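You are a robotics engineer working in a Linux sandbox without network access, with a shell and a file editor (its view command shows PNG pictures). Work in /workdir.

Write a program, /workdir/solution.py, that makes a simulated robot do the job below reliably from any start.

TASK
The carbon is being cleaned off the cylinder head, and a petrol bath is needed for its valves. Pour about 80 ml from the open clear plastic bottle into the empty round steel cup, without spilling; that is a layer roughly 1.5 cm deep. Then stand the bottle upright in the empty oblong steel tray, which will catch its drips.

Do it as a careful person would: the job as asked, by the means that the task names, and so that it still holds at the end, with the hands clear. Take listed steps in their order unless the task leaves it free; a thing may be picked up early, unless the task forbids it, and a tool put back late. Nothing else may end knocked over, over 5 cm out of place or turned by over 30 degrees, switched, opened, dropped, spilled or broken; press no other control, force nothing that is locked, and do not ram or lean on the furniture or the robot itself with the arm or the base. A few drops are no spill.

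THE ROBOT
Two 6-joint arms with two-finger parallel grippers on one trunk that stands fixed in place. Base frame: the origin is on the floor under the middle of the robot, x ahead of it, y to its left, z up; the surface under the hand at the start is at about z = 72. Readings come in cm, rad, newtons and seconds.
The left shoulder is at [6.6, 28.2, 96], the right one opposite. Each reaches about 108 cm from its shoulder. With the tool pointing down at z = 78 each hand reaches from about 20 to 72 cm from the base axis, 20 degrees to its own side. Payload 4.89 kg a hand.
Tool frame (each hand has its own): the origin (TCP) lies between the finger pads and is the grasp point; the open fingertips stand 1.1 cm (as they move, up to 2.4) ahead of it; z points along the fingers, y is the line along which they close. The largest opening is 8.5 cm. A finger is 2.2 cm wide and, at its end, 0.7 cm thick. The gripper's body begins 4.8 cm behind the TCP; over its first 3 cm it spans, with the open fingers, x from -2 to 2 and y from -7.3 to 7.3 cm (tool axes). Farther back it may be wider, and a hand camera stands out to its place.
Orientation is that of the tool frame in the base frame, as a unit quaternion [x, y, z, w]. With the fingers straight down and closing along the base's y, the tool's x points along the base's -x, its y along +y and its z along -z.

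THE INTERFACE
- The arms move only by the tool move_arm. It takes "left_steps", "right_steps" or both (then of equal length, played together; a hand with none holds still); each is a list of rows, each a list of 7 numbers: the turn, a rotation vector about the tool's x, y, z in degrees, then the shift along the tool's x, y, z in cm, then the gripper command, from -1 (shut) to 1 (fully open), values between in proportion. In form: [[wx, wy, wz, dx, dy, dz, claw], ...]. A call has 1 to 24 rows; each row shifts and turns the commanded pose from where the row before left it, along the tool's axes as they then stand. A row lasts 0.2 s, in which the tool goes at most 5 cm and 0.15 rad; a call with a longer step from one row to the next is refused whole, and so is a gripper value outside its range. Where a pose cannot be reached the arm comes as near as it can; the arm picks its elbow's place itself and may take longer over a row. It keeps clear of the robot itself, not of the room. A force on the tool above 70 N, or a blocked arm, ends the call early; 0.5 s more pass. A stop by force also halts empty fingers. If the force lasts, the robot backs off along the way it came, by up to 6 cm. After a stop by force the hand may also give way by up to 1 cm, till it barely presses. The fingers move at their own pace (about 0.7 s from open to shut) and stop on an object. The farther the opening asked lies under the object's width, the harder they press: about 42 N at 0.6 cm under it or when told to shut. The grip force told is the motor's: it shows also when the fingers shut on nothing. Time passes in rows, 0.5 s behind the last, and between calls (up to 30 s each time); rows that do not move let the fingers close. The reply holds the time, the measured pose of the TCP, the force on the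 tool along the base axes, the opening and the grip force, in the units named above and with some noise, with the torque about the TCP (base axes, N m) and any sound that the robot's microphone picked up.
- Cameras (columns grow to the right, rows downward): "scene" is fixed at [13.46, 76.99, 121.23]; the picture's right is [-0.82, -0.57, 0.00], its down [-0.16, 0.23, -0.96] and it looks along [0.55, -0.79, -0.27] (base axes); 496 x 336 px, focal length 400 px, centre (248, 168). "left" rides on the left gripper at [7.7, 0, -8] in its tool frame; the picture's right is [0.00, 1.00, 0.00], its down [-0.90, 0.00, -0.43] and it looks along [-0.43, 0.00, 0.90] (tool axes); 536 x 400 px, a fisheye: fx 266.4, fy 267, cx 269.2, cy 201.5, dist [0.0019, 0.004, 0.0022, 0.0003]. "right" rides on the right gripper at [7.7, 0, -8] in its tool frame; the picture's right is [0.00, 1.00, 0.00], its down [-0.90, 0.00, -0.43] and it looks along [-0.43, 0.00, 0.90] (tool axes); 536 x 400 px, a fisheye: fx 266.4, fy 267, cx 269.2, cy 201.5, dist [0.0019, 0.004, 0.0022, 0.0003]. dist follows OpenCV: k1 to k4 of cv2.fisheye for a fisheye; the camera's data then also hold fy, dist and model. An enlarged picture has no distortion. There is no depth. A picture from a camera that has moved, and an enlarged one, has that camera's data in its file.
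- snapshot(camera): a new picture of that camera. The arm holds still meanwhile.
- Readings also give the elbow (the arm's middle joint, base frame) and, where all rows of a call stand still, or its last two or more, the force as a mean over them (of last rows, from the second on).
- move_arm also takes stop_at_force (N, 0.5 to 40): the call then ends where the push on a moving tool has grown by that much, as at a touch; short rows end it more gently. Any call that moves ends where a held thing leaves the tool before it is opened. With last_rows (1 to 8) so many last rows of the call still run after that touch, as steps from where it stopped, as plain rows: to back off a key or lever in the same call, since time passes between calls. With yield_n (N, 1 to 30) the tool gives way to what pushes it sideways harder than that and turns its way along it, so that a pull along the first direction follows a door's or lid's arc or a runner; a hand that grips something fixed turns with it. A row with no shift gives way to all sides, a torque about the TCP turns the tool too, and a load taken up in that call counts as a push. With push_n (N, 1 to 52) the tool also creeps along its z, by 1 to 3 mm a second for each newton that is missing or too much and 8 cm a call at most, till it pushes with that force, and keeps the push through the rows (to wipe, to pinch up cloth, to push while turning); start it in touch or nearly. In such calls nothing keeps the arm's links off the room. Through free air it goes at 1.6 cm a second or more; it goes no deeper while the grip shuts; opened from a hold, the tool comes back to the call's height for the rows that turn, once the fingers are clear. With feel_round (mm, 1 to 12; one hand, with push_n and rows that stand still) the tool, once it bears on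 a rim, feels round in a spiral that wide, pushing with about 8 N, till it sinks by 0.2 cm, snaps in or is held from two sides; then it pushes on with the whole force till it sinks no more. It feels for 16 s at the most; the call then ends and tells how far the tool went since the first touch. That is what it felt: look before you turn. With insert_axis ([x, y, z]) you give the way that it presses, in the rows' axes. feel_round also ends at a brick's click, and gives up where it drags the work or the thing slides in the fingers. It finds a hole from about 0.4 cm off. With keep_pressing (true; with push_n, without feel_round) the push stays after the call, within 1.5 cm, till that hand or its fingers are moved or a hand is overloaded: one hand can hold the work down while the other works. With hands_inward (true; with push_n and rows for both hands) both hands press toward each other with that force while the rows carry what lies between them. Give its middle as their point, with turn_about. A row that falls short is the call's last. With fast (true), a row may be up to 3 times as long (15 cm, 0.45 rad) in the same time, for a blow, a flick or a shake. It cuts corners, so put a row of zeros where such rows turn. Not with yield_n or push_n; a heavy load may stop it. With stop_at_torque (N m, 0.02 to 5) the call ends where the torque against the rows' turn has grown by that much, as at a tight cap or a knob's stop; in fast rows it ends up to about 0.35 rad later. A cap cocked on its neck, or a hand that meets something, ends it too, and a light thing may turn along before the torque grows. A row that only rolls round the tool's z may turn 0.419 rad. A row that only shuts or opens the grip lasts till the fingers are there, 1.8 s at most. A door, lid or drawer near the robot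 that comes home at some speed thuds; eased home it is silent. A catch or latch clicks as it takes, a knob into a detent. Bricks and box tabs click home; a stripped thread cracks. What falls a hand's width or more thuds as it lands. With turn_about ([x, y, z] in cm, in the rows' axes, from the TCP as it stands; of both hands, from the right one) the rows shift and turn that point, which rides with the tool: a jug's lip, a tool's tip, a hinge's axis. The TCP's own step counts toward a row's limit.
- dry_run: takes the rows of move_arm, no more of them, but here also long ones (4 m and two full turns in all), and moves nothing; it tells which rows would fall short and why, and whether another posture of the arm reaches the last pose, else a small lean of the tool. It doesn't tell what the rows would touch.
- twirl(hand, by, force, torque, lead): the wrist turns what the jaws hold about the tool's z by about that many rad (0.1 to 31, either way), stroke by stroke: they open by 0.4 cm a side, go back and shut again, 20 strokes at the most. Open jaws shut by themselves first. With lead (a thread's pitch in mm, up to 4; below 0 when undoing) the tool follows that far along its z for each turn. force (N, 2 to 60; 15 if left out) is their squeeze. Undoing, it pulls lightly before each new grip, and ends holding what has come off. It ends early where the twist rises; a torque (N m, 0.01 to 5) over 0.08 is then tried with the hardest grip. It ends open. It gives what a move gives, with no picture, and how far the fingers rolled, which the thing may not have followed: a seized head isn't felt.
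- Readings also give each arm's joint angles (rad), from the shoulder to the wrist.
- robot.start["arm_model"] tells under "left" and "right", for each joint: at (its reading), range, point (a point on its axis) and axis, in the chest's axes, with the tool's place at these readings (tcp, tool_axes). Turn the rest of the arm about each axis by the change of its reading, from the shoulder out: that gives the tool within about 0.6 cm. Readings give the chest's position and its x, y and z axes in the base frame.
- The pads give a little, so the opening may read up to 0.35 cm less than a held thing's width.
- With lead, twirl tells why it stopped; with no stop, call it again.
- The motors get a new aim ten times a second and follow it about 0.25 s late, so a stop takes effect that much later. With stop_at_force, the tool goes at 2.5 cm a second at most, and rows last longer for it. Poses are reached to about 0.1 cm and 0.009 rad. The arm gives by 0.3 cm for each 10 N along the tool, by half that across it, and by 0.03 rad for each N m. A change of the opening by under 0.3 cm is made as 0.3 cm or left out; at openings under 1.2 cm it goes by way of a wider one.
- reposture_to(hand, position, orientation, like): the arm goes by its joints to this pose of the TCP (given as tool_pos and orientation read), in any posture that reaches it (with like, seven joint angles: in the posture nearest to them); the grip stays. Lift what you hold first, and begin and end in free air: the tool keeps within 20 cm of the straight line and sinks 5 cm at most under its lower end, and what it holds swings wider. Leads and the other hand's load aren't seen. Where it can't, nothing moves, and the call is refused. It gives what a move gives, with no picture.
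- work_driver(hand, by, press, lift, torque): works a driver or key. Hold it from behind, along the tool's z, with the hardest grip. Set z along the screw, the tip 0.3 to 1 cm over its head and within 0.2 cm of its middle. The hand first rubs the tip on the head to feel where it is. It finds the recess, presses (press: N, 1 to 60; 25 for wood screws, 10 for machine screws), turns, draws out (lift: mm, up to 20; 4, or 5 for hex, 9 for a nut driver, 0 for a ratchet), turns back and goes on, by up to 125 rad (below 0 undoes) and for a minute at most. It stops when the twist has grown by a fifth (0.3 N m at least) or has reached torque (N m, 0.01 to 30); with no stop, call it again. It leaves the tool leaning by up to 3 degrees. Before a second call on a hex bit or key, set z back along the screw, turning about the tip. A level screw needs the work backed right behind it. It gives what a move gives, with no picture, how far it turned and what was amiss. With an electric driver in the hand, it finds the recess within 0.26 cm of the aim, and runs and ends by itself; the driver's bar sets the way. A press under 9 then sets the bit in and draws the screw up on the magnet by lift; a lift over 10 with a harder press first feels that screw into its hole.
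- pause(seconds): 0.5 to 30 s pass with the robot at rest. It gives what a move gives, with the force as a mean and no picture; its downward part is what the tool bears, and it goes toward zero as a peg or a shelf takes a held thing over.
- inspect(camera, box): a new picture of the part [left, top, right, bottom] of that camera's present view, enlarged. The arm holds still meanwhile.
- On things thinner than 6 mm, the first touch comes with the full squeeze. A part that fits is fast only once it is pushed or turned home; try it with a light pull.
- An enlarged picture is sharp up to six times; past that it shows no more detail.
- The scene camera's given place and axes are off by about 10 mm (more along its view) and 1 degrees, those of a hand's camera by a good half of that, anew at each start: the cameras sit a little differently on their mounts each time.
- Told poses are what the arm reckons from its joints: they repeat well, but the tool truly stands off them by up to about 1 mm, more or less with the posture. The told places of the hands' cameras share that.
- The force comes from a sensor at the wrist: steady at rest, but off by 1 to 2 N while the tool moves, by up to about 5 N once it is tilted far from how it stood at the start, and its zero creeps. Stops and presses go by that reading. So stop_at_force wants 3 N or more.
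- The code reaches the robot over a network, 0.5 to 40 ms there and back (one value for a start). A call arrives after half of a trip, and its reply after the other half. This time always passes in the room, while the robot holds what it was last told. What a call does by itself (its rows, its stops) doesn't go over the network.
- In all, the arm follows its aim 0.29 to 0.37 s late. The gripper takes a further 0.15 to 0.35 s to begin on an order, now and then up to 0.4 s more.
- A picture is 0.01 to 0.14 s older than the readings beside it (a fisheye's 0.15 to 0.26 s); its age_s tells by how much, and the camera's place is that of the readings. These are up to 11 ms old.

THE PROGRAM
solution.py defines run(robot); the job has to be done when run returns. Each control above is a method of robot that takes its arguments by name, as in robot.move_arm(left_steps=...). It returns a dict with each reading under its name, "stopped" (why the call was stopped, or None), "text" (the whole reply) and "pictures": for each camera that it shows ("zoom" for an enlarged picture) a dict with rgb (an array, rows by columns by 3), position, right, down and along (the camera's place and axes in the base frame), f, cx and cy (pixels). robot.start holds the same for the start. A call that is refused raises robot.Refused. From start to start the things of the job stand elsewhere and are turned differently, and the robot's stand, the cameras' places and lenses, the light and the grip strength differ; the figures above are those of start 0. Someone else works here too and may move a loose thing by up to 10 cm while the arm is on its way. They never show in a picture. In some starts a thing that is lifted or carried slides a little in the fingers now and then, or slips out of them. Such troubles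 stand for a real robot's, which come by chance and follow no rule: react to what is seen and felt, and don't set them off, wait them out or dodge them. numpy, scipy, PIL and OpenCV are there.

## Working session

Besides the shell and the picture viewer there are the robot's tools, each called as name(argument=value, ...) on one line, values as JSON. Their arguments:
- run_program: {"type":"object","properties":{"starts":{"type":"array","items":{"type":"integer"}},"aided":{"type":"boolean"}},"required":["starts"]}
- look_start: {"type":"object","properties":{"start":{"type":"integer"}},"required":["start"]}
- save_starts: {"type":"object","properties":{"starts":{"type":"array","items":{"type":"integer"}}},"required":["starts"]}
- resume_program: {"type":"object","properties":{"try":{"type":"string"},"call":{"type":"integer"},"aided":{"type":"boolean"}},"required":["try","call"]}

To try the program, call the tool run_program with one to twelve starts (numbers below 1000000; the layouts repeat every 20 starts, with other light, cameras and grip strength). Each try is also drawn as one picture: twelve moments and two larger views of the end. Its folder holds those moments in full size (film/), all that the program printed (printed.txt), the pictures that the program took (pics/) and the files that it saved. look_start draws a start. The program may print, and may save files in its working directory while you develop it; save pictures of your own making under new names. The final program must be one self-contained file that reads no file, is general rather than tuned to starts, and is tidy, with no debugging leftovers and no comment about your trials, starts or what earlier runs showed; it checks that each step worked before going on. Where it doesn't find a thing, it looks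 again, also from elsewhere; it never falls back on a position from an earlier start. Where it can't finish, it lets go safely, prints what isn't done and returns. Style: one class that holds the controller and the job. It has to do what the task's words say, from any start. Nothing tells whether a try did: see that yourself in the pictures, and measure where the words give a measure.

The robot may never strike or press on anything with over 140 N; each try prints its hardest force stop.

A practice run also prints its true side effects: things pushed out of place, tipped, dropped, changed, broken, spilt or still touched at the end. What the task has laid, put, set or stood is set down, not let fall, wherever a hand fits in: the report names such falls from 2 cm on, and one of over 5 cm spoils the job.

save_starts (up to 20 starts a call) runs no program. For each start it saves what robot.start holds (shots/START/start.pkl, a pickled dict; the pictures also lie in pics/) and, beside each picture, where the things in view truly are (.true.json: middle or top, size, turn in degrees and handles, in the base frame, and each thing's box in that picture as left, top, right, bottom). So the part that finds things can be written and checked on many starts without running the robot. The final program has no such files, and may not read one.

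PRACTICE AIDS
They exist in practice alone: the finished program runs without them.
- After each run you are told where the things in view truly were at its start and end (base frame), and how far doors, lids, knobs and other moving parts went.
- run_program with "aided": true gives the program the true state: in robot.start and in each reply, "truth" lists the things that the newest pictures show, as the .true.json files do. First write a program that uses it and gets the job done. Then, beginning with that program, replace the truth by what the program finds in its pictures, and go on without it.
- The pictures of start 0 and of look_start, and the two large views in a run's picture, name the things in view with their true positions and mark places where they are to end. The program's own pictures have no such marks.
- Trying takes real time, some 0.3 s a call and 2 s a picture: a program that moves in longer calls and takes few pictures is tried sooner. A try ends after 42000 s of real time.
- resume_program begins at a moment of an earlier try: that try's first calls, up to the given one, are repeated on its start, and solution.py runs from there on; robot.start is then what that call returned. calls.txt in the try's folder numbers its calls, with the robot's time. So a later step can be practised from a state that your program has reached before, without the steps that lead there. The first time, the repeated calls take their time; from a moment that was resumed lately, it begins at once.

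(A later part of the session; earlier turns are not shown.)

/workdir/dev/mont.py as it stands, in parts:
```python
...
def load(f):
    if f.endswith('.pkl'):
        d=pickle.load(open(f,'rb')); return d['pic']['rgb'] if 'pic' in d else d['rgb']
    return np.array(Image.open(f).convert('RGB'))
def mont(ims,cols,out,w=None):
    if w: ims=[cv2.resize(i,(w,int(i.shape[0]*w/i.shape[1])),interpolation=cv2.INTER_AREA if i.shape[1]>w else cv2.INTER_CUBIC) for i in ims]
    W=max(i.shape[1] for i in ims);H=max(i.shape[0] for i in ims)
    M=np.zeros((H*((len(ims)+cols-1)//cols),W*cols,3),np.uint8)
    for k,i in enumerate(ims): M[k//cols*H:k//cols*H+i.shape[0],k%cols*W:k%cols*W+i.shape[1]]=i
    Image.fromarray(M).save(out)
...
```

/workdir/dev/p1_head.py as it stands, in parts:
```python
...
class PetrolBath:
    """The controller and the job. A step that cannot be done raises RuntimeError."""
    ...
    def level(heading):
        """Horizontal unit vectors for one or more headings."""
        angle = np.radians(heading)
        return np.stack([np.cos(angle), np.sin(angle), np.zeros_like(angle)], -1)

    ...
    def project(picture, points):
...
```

```bash
cd /workdir; cat dev/p1_head.py dev/p2_see.py
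```

```text
"""Pour a petrol bath from the clear bottle into the steel cup, then stand the bottle in the tray.

The left hand carries the bottle. The right hand's camera looks into the cup and gauges the depth.
Lengths are in cm and angles in degrees, in the base frame unless said otherwise.
"""
import cv2
import numpy as np
from scipy.ndimage import gaussian_filter1d
from scipy.optimize import least_squares
from scipy.spatial.transform import Rotation

UP = np.array([0.0, 0.0, 1.0])
BENCH = 72.0

# The things of the job.
CUP_HEIGHT, CUP_OUTER, CUP_INNER = 7.5, 4.6, 4.3
CUP_DEPTH, CUP_TAPER = 7.2, 0.025
TRAY_HEIGHT, TRAY_HALF, TRAY_CORNER, TRAY_FLOOR = 4.2, (15.0, 9.4), 3.0, 0.3
BOTTLE_HEIGHT, RING_HEIGHT, RING_RADIUS, MOUTH_RADIUS = 20.0, 18.3, 1.5, 1.25
BOTTLE_PROFILE = ([0.0, 14.2, 18.3, 20.0], [3.1, 3.1, 1.35, 1.25])
BATH_DEPTH, BATH_ML = 1.5, 80.0

# The hand and its grip on the bottle.
CAMERA_PLACE = np.array([7.7, 0.0, -8.0])
WRIST_LENGTH, FULL_OPENING = 24.2, 8.5
GRIP_HEIGHT, GRIP_PITCH, GRIP_OPENING = 12.8, 20.0, 4.8
WRIST_UP = np.array([0.0, 0.3, 1.6, 0.0, -1.57, 0.0])
MOVING_JOINTS = [0, 1, 3, 4, 5, 6]
READY_TILT, FIRST_TILT, LAST_TILT = 55.0, 80.0, 112.0


class PetrolBath:
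    """The controller and the job. A step that cannot be done raises RuntimeError."""

    def __init__(self, robot):
        self.robot = robot
        self.state = robot.start
        self.aim = {hand: self.pose(hand) for hand in ("left", "right")}
        self.claw = {"left": 1.0, "right": 1.0}
        self.camera_shift = {"left": np.zeros(3), "right": np.zeros(3)}
        self.arms = {hand: self.read_arm(hand) for hand in ("left", "right")}
        self.cup = None
        self.tray = None
        self.held = None
        self.depth = 0.0

    # ---------------------------------------------------------------- geometry

    @staticmethod
    def unit(vector):
        return np.asarray(vector, float) / np.linalg.norm(vector)

    @staticmethod
    def level(heading):
        """Horizontal unit vectors for one or more headings."""
        angle = np.radians(heading)
        return np.stack([np.cos(angle), np.sin(angle), np.zeros_like(angle)], -1)

    @staticmethod
    def heading_of(vector):
        return float(np.degrees(np.arctan2(vector[1], vector[0])))

    @staticmethod
    def turn(axis, angle):
        return Rotation.from_rotvec(np.asarray(axis, float) * np.radians(angle)).as_matrix()

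    def tool_axes(self, heading, pitch, roll=0.0):
        """Fingers along the heading, pitched down; with no roll the camera is on top."""
        ahead = self.level(heading)
        upright = np.column_stack([UP, np.cross(ahead, UP), ahead])
        return self.turn(np.cross(UP, ahead), pitch) @ upright @ self.turn(UP, roll)

    def across(self, axis):
        """Two unit vectors square to an axis and to each other."""
        first = self.unit(np.cross(axis, [0.0, 1.0, 0.0]))
        return np.array([first, np.cross(axis, first)])

    # -------------------------------------------------------------- kinematics

    def read_arm(self, hand):
        model = self.state["arm_model"][hand]
        chest = np.array(self.state["chest position"])
        arm = {key: np.array(model[key], float)[MOVING_JOINTS] for key in ("at", "range", "point", "axis")}
        arm["point"] += chest
        arm["tcp"] = np.array(model["tcp"]) + chest
        arm["tool"] = Rotation.from_matrix(np.array(model["tool_axes"]).T).as_matrix()
        return arm

    def forward(self, hand, joints):
        """Tool pose, and a point and the axis of each joint, at these joint angles."""
        arm = self.arms[hand]
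        turns = Rotation.from_rotvec(arm["axis"] * (joints - arm["at"])[:, None]).as_matrix()
        axes, shift, points, directions = np.eye(3), np.zeros(3), [], []
        for point, axis, turn in zip(arm["point"], arm["axis"], turns):
            points.append(axes @ point + shift)
            directions.append(axes @ axis)
            shift = shift + axes @ (point - turn @ point)
            axes = axes @ turn
        return axes @ arm["tcp"] + shift, axes @ arm["tool"], np.array(points), np.array(directions)

    def inverse(self, hand, pose, joints):
        """Joint angles near the given ones that reach the pose, or None."""
        for _ in range(30):
            place, axes, points, directions = self.forward(hand, joints)
            error = np.r_[pose[0] - place, 30 * Rotation.from_matrix(pose[1] @ axes.T).as_rotvec()]
            if np.linalg.norm(error) < 0.05:
                return joints
            jacobian = np.vstack([np.cross(directions, place - points).T, 30 * directions.T])
            step = np.linalg.solve(jacobian.T @ jacobian + 0.5 * np.eye(6), jacobian.T @ error)
            joints = joints + step * min(1.0, 0.4 / np.abs(step).max())
        return None

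    def links(self, hand, joints):
        """Points along the middle of the upper arm, and of the forearm, wrist and hand."""
        place, axes, points, _ = self.forward(hand, joints)
        upper = np.linspace(points[1], points[2] + points[1] - points[0], 7)
        lower = np.vstack([np.linspace(points[2], points[3], 7), points[4],
                           np.linspace(place - (WRIST_LENGTH + 2) * axes[:, 2], place, 6),
                           place + axes @ CAMERA_PLACE])
        return upper, lower

    @staticmethod
    def gap(first, second):
        return np.linalg.norm(first[:, None] - second[None], axis=2).min()

    def room(self, hand, joints):
        """How far a posture is from joint stops, singular wrists and the robot's own body, in rad."""
        arm = self.arms[hand]
        upper, lower = self.links(hand, joints)
        wrist = lower[6:]
        pedestal = np.linspace(arm["point"][0] - 16 * UP, arm["point"][0], 4)
        mast = np.linspace([0, 0, 80], [0, 0, 170], 15)
        beam = np.hypot(np.maximum(wrist[:, 0] - 19, 0), np.maximum(wrist[:, 2] - 80, 0)).min()
        body = min(self.gap(wrist, upper) - 11, self.gap(wrist, pedestal) - 13, self.gap(lower, mast) - 9, beam - 6)
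        stops = min((joints - arm["range"][:, 0]).min(), (arm["range"][:, 1] - joints).min())
        return min(stops, abs(joints[4]) - 0.3, 2.8 - abs(joints[4]), joints[2] - 0.2, body / 20)

    # ------------------------------------------------------------------ motion

    def pose(self, hand):
        return (np.array(self.state[hand + "_tool_pos"], float),
                Rotation.from_quat(self.state[hand + "_orientation"]).as_matrix())

    def joints(self, hand):
        return np.array(self.state[hand + "_joint angles"], float)[MOVING_JOINTS]

    def rows_through(self, hand, poses, cm, degrees):
        """Rows that lead from the commanded pose through the poses in straight legs."""
        place, axes = self.aim[hand]
        rows = []
        for next_place, next_axes in poses:
            shift = np.asarray(next_place, float) - place
            turn = Rotation.from_matrix(axes.T @ next_axes).as_rotvec(degrees=True)
            count = int(np.ceil(max(np.linalg.norm(shift) / cm, np.linalg.norm(turn) / degrees, 0.1)))
            shares = np.array([0.3, 0.7] + [1.0] * (count - 2) + [0.7, 0.3] if count > 3 else [1.0] * count)
            for share in shares / shares.sum():
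                rows.append([*(turn * share), *(axes.T @ shift * share), self.claw[hand]])
                axes = axes @ self.turn(turn, share)
            place = place + shift
        return [[float(value) for value in row] for row in rows]

    def move(self, hand, *poses, cm=4.0, degrees=7.0, touch=None):
        """Move through the poses. Tells whether the hand got there without being stopped."""
        rows = self.rows_through(hand, poses, cm, degrees)
        options = {} if touch is None else {"stop_at_force": touch}
        for first in range(0, len(rows), 24):
            self.state = self.robot.move_arm(**{hand + "_steps": rows[first:first + 24]}, **options)
            if self.state["stopped"] or "out of reach" in self.state["text"]:
                self.aim[hand] = self.pose(hand)
                return False
        self.aim[hand] = (np.asarray(poses[-1][0], float), poses[-1][1])
        return True

    def travel(self, hand, *poses, **pace):
        """A move through free air, which has to arrive."""
        if not self.move(hand, *poses, **pace):
            raise RuntimeError(f"the {hand} hand did not get there ({self.state['stopped'] or 'out of reach'})")

    def shifted(self, hand, shift):
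        return self.aim[hand][0] + shift, self.aim[hand][1]

    def set_opening(self, opening):
        self.claw["left"] = 2 * opening / FULL_OPENING - 1
        self.move("left", self.aim["left"])

    def wait(self, seconds):
        self.state = self.robot.pause(seconds=seconds)

    def raise_wrist(self, pose):
        """Bring the left arm into the posture that carries its wrist above the hand."""
        self.state = self.robot.reposture_to(
            hand="left", position=[float(value) for value in pose[0]],
            orientation=[float(value) for value in Rotation.from_matrix(pose[1]).as_quat()],
            like=[float(value) for value in np.insert(WRIST_UP, 2, 0.0)])
        self.aim["left"] = self.pose("left")
        if self.state["stopped"] or self.joints("left")[4] > 0:
            raise RuntimeError("the left wrist did not turn over")

    # ---------------------------------------------------------------- pictures

    def look(self, hand, box=None):
        """A picture of a hand's camera, enlarged if a box is given, with its place corrected."""
        if box is None:
            picture = dict(self.robot.snapshot(camera=hand)["pictures"][hand])
        else:
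            picture = dict(self.robot.inspect(camera=hand, box=box)["pictures"]["zoom"])
        picture["position"] = picture["position"] + self.pose(hand)[1] @ self.camera_shift[hand]
        return picture

    def look_closely(self, hand, point, radius):
        """An enlarged picture of what lies within the radius of the point."""
        first = self.robot.start["pictures"][hand]
        start_place = np.array(self.robot.start[hand + "_tool_pos"])
        start_axes = Rotation.from_quat(self.robot.start[hand + "_orientation"]).as_matrix()
        place, axes = self.pose(hand)
        as_at_start = start_place + start_axes @ axes.T @ (point - place)
        half = int(np.clip(first["f"] * radius / np.linalg.norm(as_at_start - first["position"]), 45, 180))
        size = np.array(first["rgb"].shape[1::-1])
        column, row = np.clip(self.project(first, as_at_start), half, size - half).astype(int).tolist()
        return self.look(hand, [column - half, row - half, column + half, row + half])

    @staticmethod
    def project(picture, points):
        offset = points - picture["position"]
        x, y, z = offset @ picture["right"], offset @ picture["down"], offset @ picture["along"]
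        if picture.get("model") == "fisheye":
            off_axis = np.hypot(x, y) + 1e-9
            angle = np.arctan2(off_axis, z)
            scale = angle * np.polyval([*picture["dist"][::-1], 1.0], angle ** 2) / off_axis
        else:
            scale = 1 / np.maximum(z, 1e-3)
        return np.stack([picture["cx"] + picture["f"] * x * scale,
                         picture["cy"] + picture.get("fy", picture["f"]) * y * scale], -1)

    def sample(self, picture, image, points):
        """The image's values where a grid of points shows in the picture."""
        pixels = self.project(picture, points).astype(np.float32)
        return cv2.remap(image, pixels[..., 0], pixels[..., 1], cv2.INTER_LINEAR, borderMode=cv2.BORDER_REPLICATE)

    @staticmethod
    def brightness(picture):
        return np.log(picture["rgb"].astype(np.float32).mean(2) + 10)

    def fit_circle(self, picture, image, middle, radius, spans, axis=UP):
        """Fit a circle of known radius to the image's maxima across it.

        Returns its middle and the share of its length that lies on such a maximum.
        """
        around = self.level(np.arange(0, 360, 4.0))[:, :2] @ self.across(axis)
        for span in spans:
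            offsets = np.linspace(-span, span, 41)
            points = middle + around[:, None] * (radius + offsets)[None, :, None]
            values = image(self.sample(picture, self.brightness(picture), points), offsets[1] - offsets[0])
            rays = points[np.arange(len(around)), values.argmax(1)] - picture["position"]

            def misses(trial):
                hits = picture["position"] + rays * ((trial - picture["position"]) @ axis / (rays @ axis))[:, None]
                return np.linalg.norm(hits - trial, axis=1) - radius

            fit = least_squares(misses, middle, loss="cauchy", f_scale=span / 8)
            middle = fit.x
        return middle, np.mean(np.abs(fit.fun) < 0.1)

    def fit_rim(self, picture, guess):
        return self.fit_circle(picture, lambda values, step: gaussian_filter1d(values, max(0.04 / step, 0.7), order=1),
                               guess, CUP_INNER, (1.5, 0.8, 0.4, 0.25))

    # ------------------------------------------------------------------- gauge

    def unroll_wall(self, picture, rim):
        """The cup's far wall laid flat, and the depth below the rim of each of its rows."""
        depths = np.arange(3.0, 8.2, 0.02)
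        around = self.level(self.heading_of(rim - picture["position"]) + np.linspace(-40, 40, 96))
        points = rim + (CUP_INNER - CUP_TAPER * depths)[:, None, None] * around - depths[:, None, None] * UP
        return self.sample(picture, picture["rgb"].astype(np.float32), points), depths

    def floor_depth(self, picture, rim):
        """How far below the rim the wall of the empty cup meets its brighter floor."""
        wall, depths = self.unroll_wall(picture, rim)
        bands = np.log(wall.mean(2) + 10).reshape(len(depths), 8, -1).mean(2)
        rise = np.clip(gaussian_filter1d(bands, 3, axis=0, order=1), 0, None)
        rise = (rise / (rise.max(0) + 0.005)).mean(1) * (np.abs(depths - CUP_DEPTH) < 0.6)
        return float(depths[gaussian_filter1d(rise, 2).argmax()])

    def bath_depth(self, picture, rim, floor):
        """Depth of the green petrol on the cup's far wall."""
        wall, depths = self.unroll_wall(picture, rim)
        wall = cv2.GaussianBlur(wall[depths < floor], (0, 0), 1.5)
        green = (wall[..., 1] - (wall[..., 0] + wall[..., 2]) / 2) / (wall.mean(2) + 5)
        green = np.median(green.reshape(len(wall), 8, -1), axis=2)
        green -= np.median(green[:70], axis=0)
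        wet = np.clip(green / 0.03 - 1, -1, 1)
        from_floor = np.vstack([np.zeros(8), np.cumsum(wet[::-1], axis=0)])
        return float(np.sort(from_floor.argmax(0))[1:-1].mean() * (depths[1] - depths[0]))
```

```bash
cd /workdir; cat dev/p3_plan.py dev/p4_job.py dev/w_aided.py dev/mk.sh dev/mont.py
```

```text
    # ---------------------------------------------------------------- planning

    def bottle_points(self):
        """Points on the held bottle's skin, in the tool's frame."""
        ring, axis = self.held
        heights = np.r_[np.arange(0, 14), np.arange(14, BOTTLE_HEIGHT + 0.1, 0.5)]
        radii = np.interp(heights, *BOTTLE_PROFILE) + 0.1
        around = self.level(np.arange(0, 360, 22.5))[:, :2] @ self.across(axis)
        middles = ring + (heights - RING_HEIGHT)[:, None] * axis
        return (middles[:, None] + radii[:, None, None] * around).reshape(-1, 3)

    def hand_points(self):
        """Points on the hull of the fingers, knuckles, body and camera, in the tool's frame."""
        fingers = [(x, y, z) for x in (-1.2, 1.2) for y in (-4.6, 4.6) for z in (2.2, 0, -2)]
        knuckles = [(x, side * y, z) for x in (-2, 2) for side in (-1, 1)
                    for y, z in ((5.5, -2.5), (6.8, -4), (6.8, -6), (6.5, -8), (3, -5))]
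        body = [5.2 * out + z * UP for out in self.level(np.arange(0, 360, 30)) for z in range(-8, -31, -4)]
        camera = [(x, y, z) for x in (6.2, 10.2) for y in (-2, 2) for z in (-7.3, -11.3)]
        return np.vstack([fingers, knuckles, body, camera])

    def upright_axes(self, heading):
        """Tool axes along the heading that hold the bottle upright."""
        axis = self.held[1]
        return self.tool_axes(heading, np.degrees(np.arctan2(-axis[2], axis[0])))

    def pouring_pose(self, way, tilt, extra_height=0.0):
        """The pose that holds the lip as low over the cup as hand and bottle allow.

        A way is the heading toward which the bottle tips, and the hand's heading counted from that.
        """
        ring, bottle_axis = self.held
        ahead = self.level(way[0])
        axes = self.turn(np.cross(UP, ahead), tilt) @ self.upright_axes(way[0] + way[1])
        axis = axes @ bottle_axis
        lip = axes @ ring + (BOTTLE_HEIGHT - RING_HEIGHT) * axis + MOUTH_RADIUS * self.unit(axis * axis[2] - UP)
        place = self.cup - 0.8 * ahead - lip
        points = place + np.vstack([self.bottle_points(), self.hand_points()]) @ axes.T
        outside = np.linalg.norm((points - self.cup)[:, :2], axis=1) - CUP_OUTER - 1.0
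        floor = np.maximum(self.cup[2] + 1.2 - 3 * np.maximum(outside, 0), BENCH + 3.0)
        floor[self.over_tray(points, -1.5)] = np.maximum(floor, BENCH + TRAY_HEIGHT + 1.2)[self.over_tray(points, -1.5)]
        return place + UP * ((floor - points[:, 2]).max() + extra_height), axes

    def over_tray(self, points, margin):
        """Which points lie over the tray, at least the margin inside its rim."""
        middle, heading = self.tray
        local = (points - middle) @ self.level(np.array([heading, heading + 90])).T
        return (np.abs(local) < np.array(TRAY_HALF) - margin).all(-1)

    def choose_way(self):
        """The way of pouring that leaves the arm most room and reaches no farther out than the cup."""
        best, best_room = None, 0.0
        bearing = self.heading_of(self.cup - self.arms["left"]["point"][0])
        for heading in np.arange(-135.0, -20.0, 10.0):
            foot = self.cup - (BOTTLE_HEIGHT + 1) * self.level(heading)
            if foot[0] > max(self.cup[0] + 2.0, 57.0) or not -95 < heading - bearing < -15:
                continue
            for hand_heading in (30.0, 40.0, 50.0, 60.0):
                joints, room = WRIST_UP, 0.45 + hand_heading / 1000
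                for tilt in (READY_TILT, 85.0, LAST_TILT):
                    joints = self.inverse("left", self.pouring_pose((heading, hand_heading), tilt), joints)
                    room = -1.0 if joints is None or joints[4] > 0 else min(room, self.room("left", joints))
                    if room <= best_room:
                        break
                else:
                    best, best_room = (heading, hand_heading), room
        if best is None:
            raise RuntimeError("the cup stands where the arm cannot pour into it")
        return best

    def choose_watch(self, way):
        """A pose of the right hand that sees the cup's far wall down to its floor, clear of the left arm."""
        joints, left_arm = WRIST_UP, []
        for tilt, extra_height in ((READY_TILT, 10.0), (READY_TILT, 0.0), (85.0, 0.0), (LAST_TILT, 0.0)):
            joints = self.inverse("left", self.pouring_pose(way, tilt, extra_height), joints)
            left_arm += self.links("left", joints)
        left_arm = np.vstack(left_arm)
        best, best_room = None, 0.0
        for heading in np.arange(60.0, 151.0, 10.0):
            target = self.cup + CUP_INNER * self.level(heading) - CUP_DEPTH * UP
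            camera = target - 34.0 * self.level(heading) + 42.5 * UP
            axes = self.tool_axes(heading, 72.0, 180.0)
            pose = camera - axes @ CAMERA_PLACE, axes
            joints = self.inverse("right", pose, self.arms["right"]["at"])
            if joints is None or pose[0][0] > max(self.cup[0] + 6.0, 62.0):
                continue
            room = min(self.room("right", joints),
                       (self.gap(np.vstack(self.links("right", joints)), left_arm) - 12.5) / 15,
                       (self.gap(np.linspace(camera, target, 50), left_arm) - 3.0) / 10)
            if room > best_room:
                best, best_room = pose, room
        if best is None:
            raise RuntimeError("there is no place from which to watch the cup")
        return best

    # ----------------------------------------------------------------- the job

    def grasp_pose(self, ring):
        heading = self.heading_of(ring - self.arms["left"]["point"][0]) + 3.0
        return ring - (RING_HEIGHT - GRIP_HEIGHT) * UP, self.tool_axes(heading, GRIP_PITCH)

    def pick_bottle(self):
        ring = self.find_bottle()
        place, axes = self.grasp_pose(ring)
        ring = self.locate_bottle(ring)
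        place, axes = self.grasp_pose(ring)
        self.travel("left", (place - 8 * axes[:, 2], axes))
        self.bottle_stays(ring)
        self.travel("left", (place, axes), cm=0.5, touch=6)
        self.bottle_stays(ring)
        self.set_opening(GRIP_OPENING)
        self.check_hold()
        self.travel("left", self.shifted("left", 12.5 * UP), cm=2.0)
        self.check_hold()

    def pour(self):
        way = self.choose_way()
        ready = self.pouring_pose(way, READY_TILT, 10.0)
        place, axes = self.aim["left"]
        waiting = np.array([np.clip(ready[0][0], 52, 58), np.clip(ready[0][1], 15, 35), place[2]]), axes
        self.travel("left", waiting, cm=3.0)
        self.check_hold()
        self.travel("right", self.choose_watch(way))
        self.cup = self.find_cup("right")
        way = self.choose_way()
        self.travel("right", self.choose_watch(way))
        self.travel("left", self.pouring_pose(way, READY_TILT, 10.0), cm=2.5, degrees=5)
        self.check_hold()
        self.travel("left", self.pouring_pose(way, READY_TILT + 10), cm=1.5, degrees=3)
        self.check_hold()
        picture = self.look_closely("right", self.cup - 2 * UP, 7.0)
        rim, share = self.fit_rim(picture, self.cup)
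        floor = self.floor_depth(picture, rim)
        print("way", way, "rim", rim.round(2), share, "floor", floor)
        tilt = FIRST_TILT
        self.travel("left", self.pouring_pose(way, 72.0), self.pouring_pose(way, tilt), cm=1.0, degrees=2)
        for _ in range(4):
            history = [(self.state["clock"], self.depth)]
            for _ in range(40):
                depth = self.bath_depth(self.look_closely("right", self.cup - 2 * UP, 7.0), rim, floor)
                history.append((self.state["clock"], depth))
                then, earlier = history[max(len(history) - 4, 0)]
                rate = max(depth - earlier, 0) / max(self.state["clock"] - then, 1.0)
                print(f"({self.state['clock']:.1f} {tilt:.1f} {depth:.2f})", end=" ")
                if depth + 0.8 * rate > BATH_DEPTH - 0.05:
                    break
                step = 3.0 if tilt < 88 and depth < 0.1 else 1.5 if rate < 0.08 else 0.7 if rate < 0.13 else 0.0
                tilt = min(tilt + step, LAST_TILT)
                self.travel("left", self.pouring_pose(way, tilt), cm=1.0, degrees=3.1)
            self.travel("left", self.pouring_pose(way, FIRST_TILT), cm=1.5, degrees=6)
            self.wait(3.0)
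            self.depth = self.bath_depth(self.look_closely("right", self.cup - 2 * UP, 7.0), rim, floor)
            print("rest", self.depth)
            self.check_hold()
            if self.depth > BATH_DEPTH - 0.12:
                break
            self.travel("left", self.pouring_pose(way, tilt - 1), cm=1.0, degrees=3)
        self.travel("left", self.pouring_pose(way, READY_TILT + 10), self.pouring_pose(way, READY_TILT, 10.0),
                    cm=2.0, degrees=3)
        print("after", self.bath_depth(self.look_closely("right", self.cup - 2 * UP, 7.0), rim, floor))

    def stand_in_tray(self):
        self.travel("right", ([42.0, -45.0, 120.0], self.tool_axes(0.0, 90.0, 180.0)))
        self.check_hold()
        middle = self.tray[0]
        axes = self.upright_axes(self.heading_of(middle - self.arms["left"]["point"][0]) + 10.0)
        foot = axes @ (self.held[0] - RING_HEIGHT * self.held[1])
        self.travel("left", (middle + 12 * UP - foot, axes), cm=3.0, degrees=5)
        self.check_hold()
        self.tray = self.find_tray("right")
        floor = self.tray[0] + (TRAY_FLOOR - TRAY_HEIGHT) * UP
        self.travel("left", (floor + 10 * UP - foot, axes), (floor + 1.5 * UP - foot, axes), cm=2.0)
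        self.move("left", self.shifted("left", -3 * UP), cm=0.2, touch=3.5)
        self.check_hold()
        self.set_opening(FULL_OPENING)
        self.travel("left", self.shifted("left", -10 * axes[:, 2]), cm=1.5)
        self.look("left")
        self.travel("left", self.shifted("left", 12 * UP))

    def do_job(self):
        self.cup = self.find_cup("left")
        self.tray = self.find_tray("right")
        self.travel("right", ([42.0, -25.0, 122.0], self.tool_axes(0.0, 90.0, 180.0)))
        self.raise_wrist((np.array([62.0, 25.0, 120.0]), self.tool_axes(-10.0, GRIP_PITCH)))
        self.pick_bottle()
        self.pour()
        self.stand_in_tray()


import pickle
class Aided(PetrolBath):
    tag='';n=0;T=None;P=None
    def look(self,hand,box=None):
        r=self.robot.snapshot(camera=hand) if box is None else self.robot.inspect(camera=hand,box=box)
        pic=dict(r['pictures'][hand if box is None else 'zoom'])
        self.T=self.T or {t['name']:t for t in self.robot.start['truth']}
        for t in r['truth']:
            o=self.T.get(t['name']); k='centre' if 'centre' in t else 'top'
            if o and 'bottle' not in t['name'] and np.linalg.norm(np.array(o[k])-t[k])>.8 or o and t['name']=='petrol bottle' and self.held is None and np.linalg.norm(np.array(o[k])-t[k])>.8:
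                self.ev.append(f"MOVED {t['name']} {o[k]}->{t[k]} before t={self.state['clock']} {self.tag}")
            self.T[t['name']]=t
        self.n+=1
        d=dict(pic); d['rgb']=cv2.imencode('.png',pic['rgb'])[1]
        pickle.dump(dict(pic=d,hand=hand,tag=self.tag,truth=dict(self.T),pose={h:self.pose(h) for h in('left','right')},clock=self.state['clock']),open(f'{self.n:03d}_{self.tag or "x"}.pk','wb'))
        self.tag=''
        return pic
    def find_cup(self,hand):
        self.tag='cup';self.look(hand); return np.array([*self.T['steel rinsing cup']['centre'][:2],79.5])
    def find_tray(self,hand):
        self.tag='tray';self.look(hand); t=self.T['wash tray']; return np.array([*t['top'][:2],76.2]),t['yaw']+90
    def ring(self): return np.array(self.T['petrol bottle']['centre'])+8.3*UP
    def find_bottle(self):
        self.tag='far';self.look('left'); self.tag='farz';self.look_closely('left',self.ring()-4*UP,9); return self.ring()
    def locate_bottle(self,ring):
        h=self.heading_of(ring - self.arms["left"]["point"][0]) + 3.0
        for roll in(-70,70,0):
            axes=self.tool_axes(h,GRIP_PITCH,roll)
            self.travel('left',(ring-11*axes[:,2],axes),degrees=8); self.tag='roll'; self.look_closely('left',ring-UP,5)
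        return self.ring()
    def bottle_stays(self,ring):
        self.tag='stay';self.look('left')
    def check_hold(self):
        ax=np.array([np.cos(np.radians(20)),0,-np.sin(np.radians(20))]); self.held=(5.5*ax,ax)
        self.tag='hold';self.look('left'); p,R=self.pose('left'); c=R.T@(np.array(self.T['petrol bottle']['centre'])-p)
        self.hs.append(f"{self.state['clock']:.0f}:{c[0]:.1f},{c[2]:.1f},w{self.state['left_grip_width']:.1f},{self.state['left_gripper_force']:.0f}")
def run(robot):
    j=Aided(robot);j.ev=[];j.hs=[]
    import io,contextlib
    buf=io.StringIO()
    with contextlib.redirect_stdout(buf):
        try: j.do_job()
        except RuntimeError as e: j.ev.append(f'FAIL {e} {j.state["clock"]} {j.state["text"][-300:] if "reach" in str(e) else ""}')
    open('log.txt','w').write(buf.getvalue())
    print(j.ev); print(' '.join(j.hs)); print('depth',j.depth)
cd /workdir; cat dev/p1_head.py dev/p2_see.py dev/p3_plan.py dev/p4_job.py dev/$1 > solution.py; python3 -m py_compile solution.py
import sys,pickle,numpy as np,cv2
from PIL import Image
def load(f):
    if f.endswith('.pkl'):
        d=pickle.load(open(f,'rb')); return d['pic']['rgb'] if 'pic' in d else d['rgb']
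    return np.array(Image.open(f).convert('RGB'))
def mont(ims,cols,out,w=None):
    if w: ims=[cv2.resize(i,(w,int(i.shape[0]*w/i.shape[1])),interpolation=cv2.INTER_AREA if i.shape[1]>w else cv2.INTER_CUBIC) for i in ims]
    W=max(i.shape[1] for i in ims);H=max(i.shape[0] for i in ims)
    M=np.zeros((H*((len(ims)+cols-1)//cols),W*cols,3),np.uint8)
    for k,i in enumerate(ims): M[k//cols*H:k//cols*H+i.shape[0],k%cols*W:k%cols*W+i.shape[1]]=i
    Image.fromarray(M).save(out)
if __name__=='__main__':
    mont([load(f) for f in sys.argv[3:]],int(sys.argv[1]),'/tmp/m.png',int(sys.argv[2]))
```

```bash
cd /workdir; for d in runs/006_*; do echo $d; cat $d/log.txt; ls $d $d/film | tr '\n' ' '; echo; done; nproc; free -g
```

```text
runs/006_start14
way (np.float64(-105.0), 30.0) rim [49.44  0.68 80.45] 0.9555555555555556 floor 7.100000000000003
(47.2 80.0 0.00) (48.2 83.0 0.00) (49.1 86.0 0.00) (50.0 89.0 0.00) (51.0 90.5 0.00) (51.9 92.0 0.00) (52.8 93.5 0.00) (53.8 95.0 0.00) (54.7 96.5 0.00) (55.6 98.0 0.00) (56.5 99.5 0.44) (57.5 99.5 0.77) (58.4 99.5 0.78) (59.3 99.5 0.73) (60.3 100.2 0.77) (61.2 101.7 0.80) (62.1 103.2 1.09) (63.0 103.9 1.21) (64.0 103.9 1.30) (64.9 103.9 1.36) (65.8 104.6 1.41) rest 1.5333333333333348
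after 1.5333333333333348
runs/006_start14: 001_cup.pk 002_tray.pk 003_far.pk 004_farz.pk 005_roll.pk 006_roll.pk 007_roll.pk 008_stay.pk 009_stay.pk 010_hold.pk 011_hold.pk 012_hold.pk 013_cup.pk 014_hold.pk 015_hold.pk 016_x.pk 017_x.pk 018_x.pk 019_x.pk 020_x.pk 021_x.pk 022_x.pk 023_x.pk 024_x.pk 025_x.pk 026_x.pk 027_x.pk 028_x.pk 029_x.pk 030_x.pk 031_x.pk 032_x.pk 033_x.pk 034_x.pk 035_x.pk 036_x.pk 037_x.pk 038_x.pk 039_hold.pk 040_x.pk 041_hold.pk 042_hold.pk 043_tray.pk 044_hold.pk 045_x.pk calls.txt film film.png log.txt pics printed.txt solution.py  runs/006_start14/film: 00_0s.png 01_6s.png 02_22s.png 03_31s.png 04_37s.png 05_49s.png 06_55s.png 07_66s.png 08_71s.png 09_80s.png 10_93s.png 11_94s.png 
runs/006_start3
way (np.float64(-95.0), 30.0) rim [33.11 13.41 81.84] 1.0 floor 7.020000000000003
(46.5 80.0 0.00) (47.4 83.0 0.00) (48.3 86.0 0.00) (49.2 89.0 0.00) (50.1 90.5 0.00) (51.0 92.0 0.00) (51.9 93.5 0.00) (52.8 95.0 0.00) (53.7 96.5 0.00) (54.6 98.0 0.00) (55.5 99.5 0.07) (56.4 101.0 0.30) (57.3 101.7 0.62) (58.2 101.7 0.83) (59.1 101.7 0.88) (60.0 101.7 0.92) (60.9 102.4 0.97) (61.8 103.9 1.19) (62.7 104.6 1.24) (63.6 105.3 1.32) (64.5 106.0 1.65) rest 1.6400000000000015
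after 1.616666666666668
runs/006_start3: 001_cup.pk 002_tray.pk 003_far.pk 004_farz.pk 005_roll.pk 006_roll.pk 007_roll.pk 008_stay.pk 009_stay.pk 010_hold.pk 011_hold.pk 012_hold.pk 013_cup.pk 014_hold.pk 015_hold.pk 016_x.pk 017_x.pk 018_x.pk 019_x.pk 020_x.pk 021_x.pk 022_x.pk 023_x.pk 024_x.pk 025_x.pk 026_x.pk 027_x.pk 028_x.pk 029_x.pk 030_x.pk 031_x.pk 032_x.pk 033_x.pk 034_x.pk 035_x.pk 036_x.pk 037_x.pk 038_x.pk 039_hold.pk 040_x.pk 041_hold.pk 042_hold.pk 043_tray.pk 044_hold.pk 045_x.pk calls.txt film film.png log.txt pics printed.txt solution.py  runs/006_start3/film: 00_0s.png 01_6s.png 02_21s.png 03_30s.png 04_36s.png 05_46s.png 06_52s.png 07_63s.png 08_70s.png 09_79s.png 10_92s.png 11_93s.png 
2
               total        used        free      shared  buff/cache   available
Mem:               3           0           3           0           0           3
Swap:              0           0           0
```

```bash
cd /workdir; cat runs/006_start3/printed.txt; cat runs/006_start3/calls.txt | cut -c1-150 | head -100
```

```text
[]
24:-2.6,1.1,w5.4,22 26:-2.6,1.1,w5.4,23 30:-2.7,1.5,w5.4,23 41:-2.8,1.5,w5.4,23 43:-2.7,1.5,w5.4,23 70:-2.7,1.5,w5.4,22 79:-2.7,1.5,w5.4,22 83:-2.6,1.6,w5.5,22 88:-2.6,1.6,w5.5,22
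depth 1.6400000000000015
1 0.0 s snapshot
2 0.1 s snapshot
3 1.4 s move_arm
4 5.5 s reposture_to
5 5.5 s snapshot
6 5.6 s inspect
7 8.4 s move_arm
8 8.5 s inspect
9 13.2 s move_arm
10 13.2 s inspect
11 16.1 s move_arm
12 16.1 s inspect
13 17.1 s move_arm
14 17.2 s snapshot
15 21.4 s move_arm
16 21.5 s snapshot
17 23.6 s move_arm
18 23.6 s snapshot
19 26.1 s move_arm
20 26.1 s snapshot
21 30.0 s move_arm
22 30.1 s snapshot
23 35.5 s move_arm
24 35.6 s snapshot
25 36.5 s move_arm
26 40.6 s move_arm
27 40.6 s snapshot
28 43.3 s move_arm
29 43.3 s snapshot
30 43.3 s inspect
31 46.5 s move_arm
32 46.5 s inspect
33 47.4 s move_arm
34 47.4 s inspect
35 48.3 s move_arm
36 48.3 s inspect
37 49.2 s move_arm
38 49.2 s inspect
39 50.1 s move_arm
40 50.1 s inspect
41 51.0 s move_arm
42 51.0 s inspect
43 51.9 s move_arm
44 51.9 s inspect
45 52.8 s move_arm
46 52.8 s inspect
47 53.7 s move_arm
48 53.7 s inspect
49 54.6 s move_arm
50 54.6 s inspect
51 55.5 s move_arm
52 55.5 s inspect
53 56.4 s move_arm
54 56.4 s inspect
55 57.3 s move_arm
56 57.3 s inspect
57 58.2 s move_arm
58 58.2 s inspect
59 59.1 s move_arm
60 59.1 s inspect
61 60.0 s move_arm
62 60.0 s inspect
63 60.9 s move_arm
64 60.9 s inspect
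65 61.8 s move_arm
66 61.8 s inspect
67 62.7 s move_arm
68 62.7 s inspect
69 63.6 s move_arm
70 63.6 s inspect
71 64.5 s move_arm
72 64.5 s inspect
73 66.6 s move_arm
74 70.1 s pause
75 70.1 s inspect
76 70.2 s snapshot
77 73.9 s move_arm
78 73.9 s inspect
79 79.4 s move_arm
80 79.4 s snapshot
81 83.3 s move_arm
82 83.3 s snapshot
83 83.3 s snapshot
84 86.0 s move_arm
85 88.1 s move_arm
86 88.1 s snapshot
87 89.6 s move_arm
88 92.0 s move_arm
89 92.1 s snapshot
90 93.3 s move_arm
```

View /workdir/runs/006_start3/film.png

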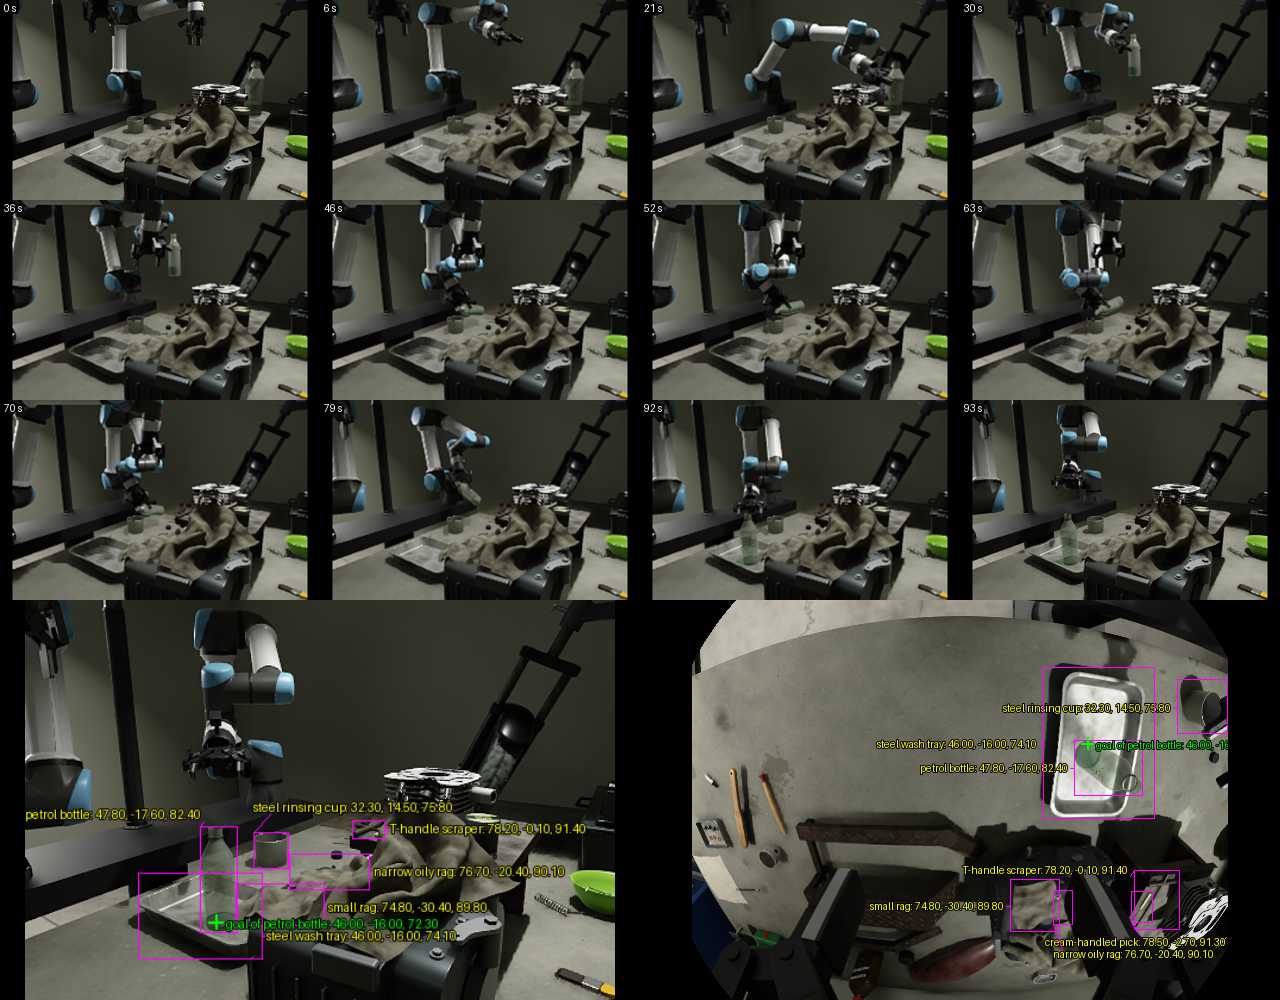

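```bash
cd /workdir; cat > dev/lib.py <<'E'
import sys,pickle,glob,numpy as np,cv2,importlib,types
sys.path.insert(0,'/workdir'); sys.path.insert(0,'/workdir/dev')
from mont import mont
from scipy.spatial.transform import Rotation
np.set_printoptions(precision=2,suppress=True,linewidth=160)
def pk(f):
    d=pickle.load(open(f,'rb')); d['pic']['rgb']=cv2.imdecode(d['pic']['rgb'],1); return d
def build(parts=('p1_head','p2_see','p3_plan','p4_job')):
    m=types.ModuleType('sol'); exec(compile(''.join(open(f'/workdir/dev/{p}.py').read() for p in parts),'sol','exec'),m.__dict__); return m
class R: pass
def job(m,start=0):
    r=R(); r.start=pickle.load(open(f'/workdir/shots/{start}/start.pkl','rb')); return m.PetrolBath(r)
def draw(j,pic,im,pts,col=(255,0,0),s=1):
    for u,v in j.project(pic,np.asarray(pts).reshape(-1,3)): 
        if abs(u)<1e4 and abs(v)<1e4: cv2.circle(im,(int(round((u+.5)*s-.5)),int(round((v+.5)*s-.5))),1,col,-1)
E
cat > /tmp/a.py <<'E'
import sys; sys.path.insert(0,'/workdir/dev')
from lib import *
m=build(); j=job(m); ims=[]
for r in('006_start3','006_start14'):
    for n in(16,30,38):
        d=pk(glob.glob(f'runs/{r}/{n:03d}_*.pk')[0]); ims.append(d['pic']['rgb']); print(d['pic']['rgb'].shape,d['pic']['f'])
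mont(ims,3,'/tmp/m.png',520)
E
python3 /tmp/a.py
```

```text
(536, 536, 3) 1534.9
(536, 536, 3) 1534.9
(536, 536, 3) 1534.9
(536, 536, 3) 1537.0
(536, 536, 3) 1537.0
(536, 536, 3) 1537.0
```

View /tmp/m.png

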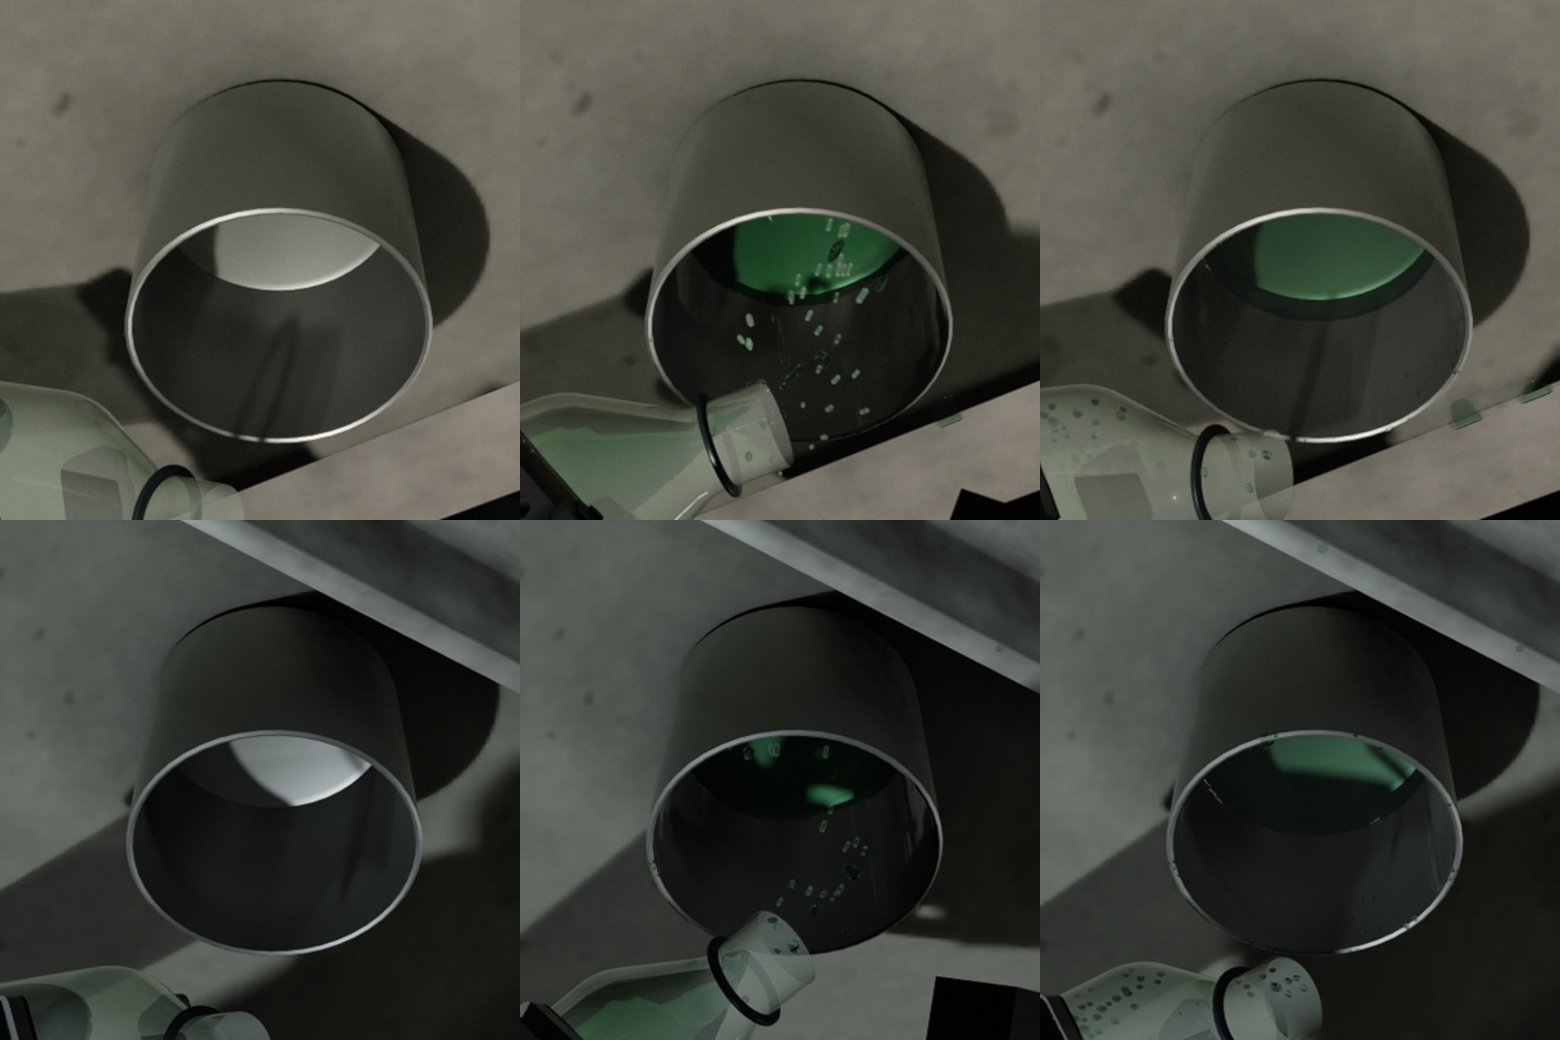

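```bash
cd /workdir; cat > /tmp/a.py <<'E'
import sys; sys.path.insert(0,'/workdir/dev')
from lib import *
import json
m=build(); j=job(m); ims=[]
for s in range(20):
    T={}
    for f in glob.glob(f'shots/{s}/**/*.true.json',recursive=True):
        d=json.load(open(f)); 
        for t in (d if isinstance(d,list) else d.get('things',d)): T[t['name']]=t
    print(s,[(k,T[k].get('centre',T[k].get('top')),T[k]['size']) for k in('steel rinsing cup','petrol bottle') if k in T])
for r in('006_start3','006_start14'):
    d=pk(glob.glob(f'runs/{r}/016_*.pk')[0]); p=d['pic']; c=np.array([*d['truth']['steel rinsing cup']['centre'][:2],79.5])
    print(d['truth']['steel rinsing cup'],{k:v for k,v in p.items() if k!='rgb'},np.linalg.norm(p['position']-c),d['pose']['right'][0])
    im=p['rgb'].copy(); draw(j,p,im,c+4.3*j.level(np.arange(0,360,6.))); draw(j,p,im,c-7.2*m.UP+4.12*j.level(np.arange(0,360,6.)),(0,255,255)); ims.append(im)
mont(ims,2,'/tmp/m.png',700)
E
python3 /tmp/a.py
```

```text
0 [('steel rinsing cup', [65.2, 29.7, 75.8], [9.2, 9.0, 7.5]), ('petrol bottle', [96.6, 21.1, 101.0], [6.3, 6.3, 20.0])]
1 [('steel rinsing cup', [50.6, 14.3, 75.8], [9.2, 9.0, 7.5]), ('petrol bottle', [91.6, 16.1, 101.0], [6.3, 6.3, 20.0])]
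2 [('steel rinsing cup', [59.8, 10.8, 75.8], [9.2, 9.0, 7.5]), ('petrol bottle', [91.6, 11.1, 101.0], [6.3, 6.3, 20.0])]
3 [('steel rinsing cup', [32.3, 14.5, 75.8], [9.2, 9.0, 7.5]), ('petrol bottle', [91.6, 16.1, 101.0], [6.3, 6.3, 20.0])]
4 [('steel rinsing cup', [38.6, 12.4, 75.8], [9.2, 9.0, 7.5]), ('petrol bottle', [91.6, 16.1, 101.0], [6.3, 6.3, 20.0])]
5 [('steel rinsing cup', [61.9, 13.0, 75.8], [9.2, 9.0, 7.5]), ('petrol bottle', [96.6, 11.1, 101.0], [6.3, 6.3, 20.0])]
6 [('steel rinsing cup', [66.7, 17.9, 75.8], [9.2, 9.0, 7.5]), ('petrol bottle', [96.6, 21.1, 101.0], [6.3, 6.3, 20.0])]
7 [('steel rinsing cup', [66.9, 15.2, 75.8], [9.2, 9.0, 7.5]), ('petrol bottle', [96.6, 16.1, 101.0], [6.3, 6.3, 20.0])]
8 [('steel rinsing cup', [31.6, 12.7, 75.8], [9.2, 9.0, 7.5]), ('petrol bottle', [96.6, 11.1, 101.0], [6.3, 6.3, 20.0])]
9 [('steel rinsing cup', [53.3, 7.6, 75.8], [9.2, 9.0, 7.5]), ('petrol bottle', [91.6, 16.1, 101.0], [6.3, 6.3, 20.0])]
10 [('steel rinsing cup', [35.8, 7.4, 75.8], [9.2, 9.0, 7.5]), ('petrol bottle', [91.6, 16.1, 101.0], [6.3, 6.3, 20.0])]
11 [('steel rinsing cup', [45.0, 16.2, 75.8], [9.2, 9.0, 7.5]), ('petrol bottle', [91.6, 16.1, 101.0], [6.3, 6.3, 20.0])]
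12 [('steel rinsing cup', [37.4, 20.2, 75.8], [9.2, 9.0, 7.5]), ('petrol bottle', [96.6, 16.1, 101.0], [6.3, 6.3, 20.0])]
13 [('steel rinsing cup', [63.3, 7.4, 75.8], [9.2, 9.0, 7.5]), ('petrol bottle', [96.6, 16.1, 101.0], [6.3, 6.3, 20.0])]
14 [('steel rinsing cup', [49.7, 0.9, 75.8], [9.2, 9.0, 7.5]), ('petrol bottle', [91.6, 16.1, 101.0], [6.3, 6.3, 20.0])]
15 [('steel rinsing cup', [46.6, 12.3, 75.8], [9.2, 9.0, 7.5]), ('petrol bottle', [91.6, 16.1, 101.0], [6.3, 6.3, 20.0])]
16 [('steel rinsing cup', [62.2, 27.0, 75.8], [9.2, 9.0, 7.5]), ('petrol bottle', [96.6, 16.1, 101.0], [6.3, 6.3, 20.0])]
17 [('steel rinsing cup', [62.0, 1.4, 75.8], [9.2, 9.0, 7.5]), ('petrol bottle', [96.6, 16.1, 101.0], [6.3, 6.3, 20.0])]
18 [('steel rinsing cup', [44.8, 18.3, 75.8], [9.2, 9.0, 7.5]), ('petrol bottle', [91.6, 16.1, 101.0], [6.3, 6.3, 20.0])]
19 [('steel rinsing cup', [60.5, 8.5, 75.8], [9.2, 9.0, 7.5]), ('petrol bottle', [91.6, 11.1, 101.0], [6.3, 6.3, 20.0])]
{'name': 'steel rinsing cup', 'centre': [32.3, 14.5, 75.8], 'size': [9.2, 9.0, 7.5], 'yaw': 22.0, 'tilt': 0, 'foot_top_z': [72.0, 79.5]} {'position': array([ 58.05,  -0.26, 114.74]), 'right': array([-0.5 , -0.87,  0.  ]), 'down': array([-0.63,  0.36,  0.69]), 'along': array([-0.6 ,  0.34, -0.73]), 'f': 1534.9, 'cx': 268.9, 'cy': 414.6, 'age_s': 0.184} 46.07361175336702 [ 49.56   4.58 109.6 ]
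{'name': 'steel rinsing cup', 'centre': [49.7, 0.9, 75.8], 'size': [9.2, 9.0, 7.5], 'yaw': 80.0, 'tilt': 0, 'foot_top_z': [72.0, 79.5]} {'position': array([ 64.63, -24.77, 114.74]), 'right': array([-0.87, -0.5 ,  0.  ]), 'down': array([-0.36,  0.63,  0.69]), 'along': array([-0.34,  0.59, -0.73]), 'f': 1537.0, 'cx': 269.3, 'cy': 408.5, 'age_s': 0.158} 46.08374333753714 [ 59.7  -16.33 109.62]
```

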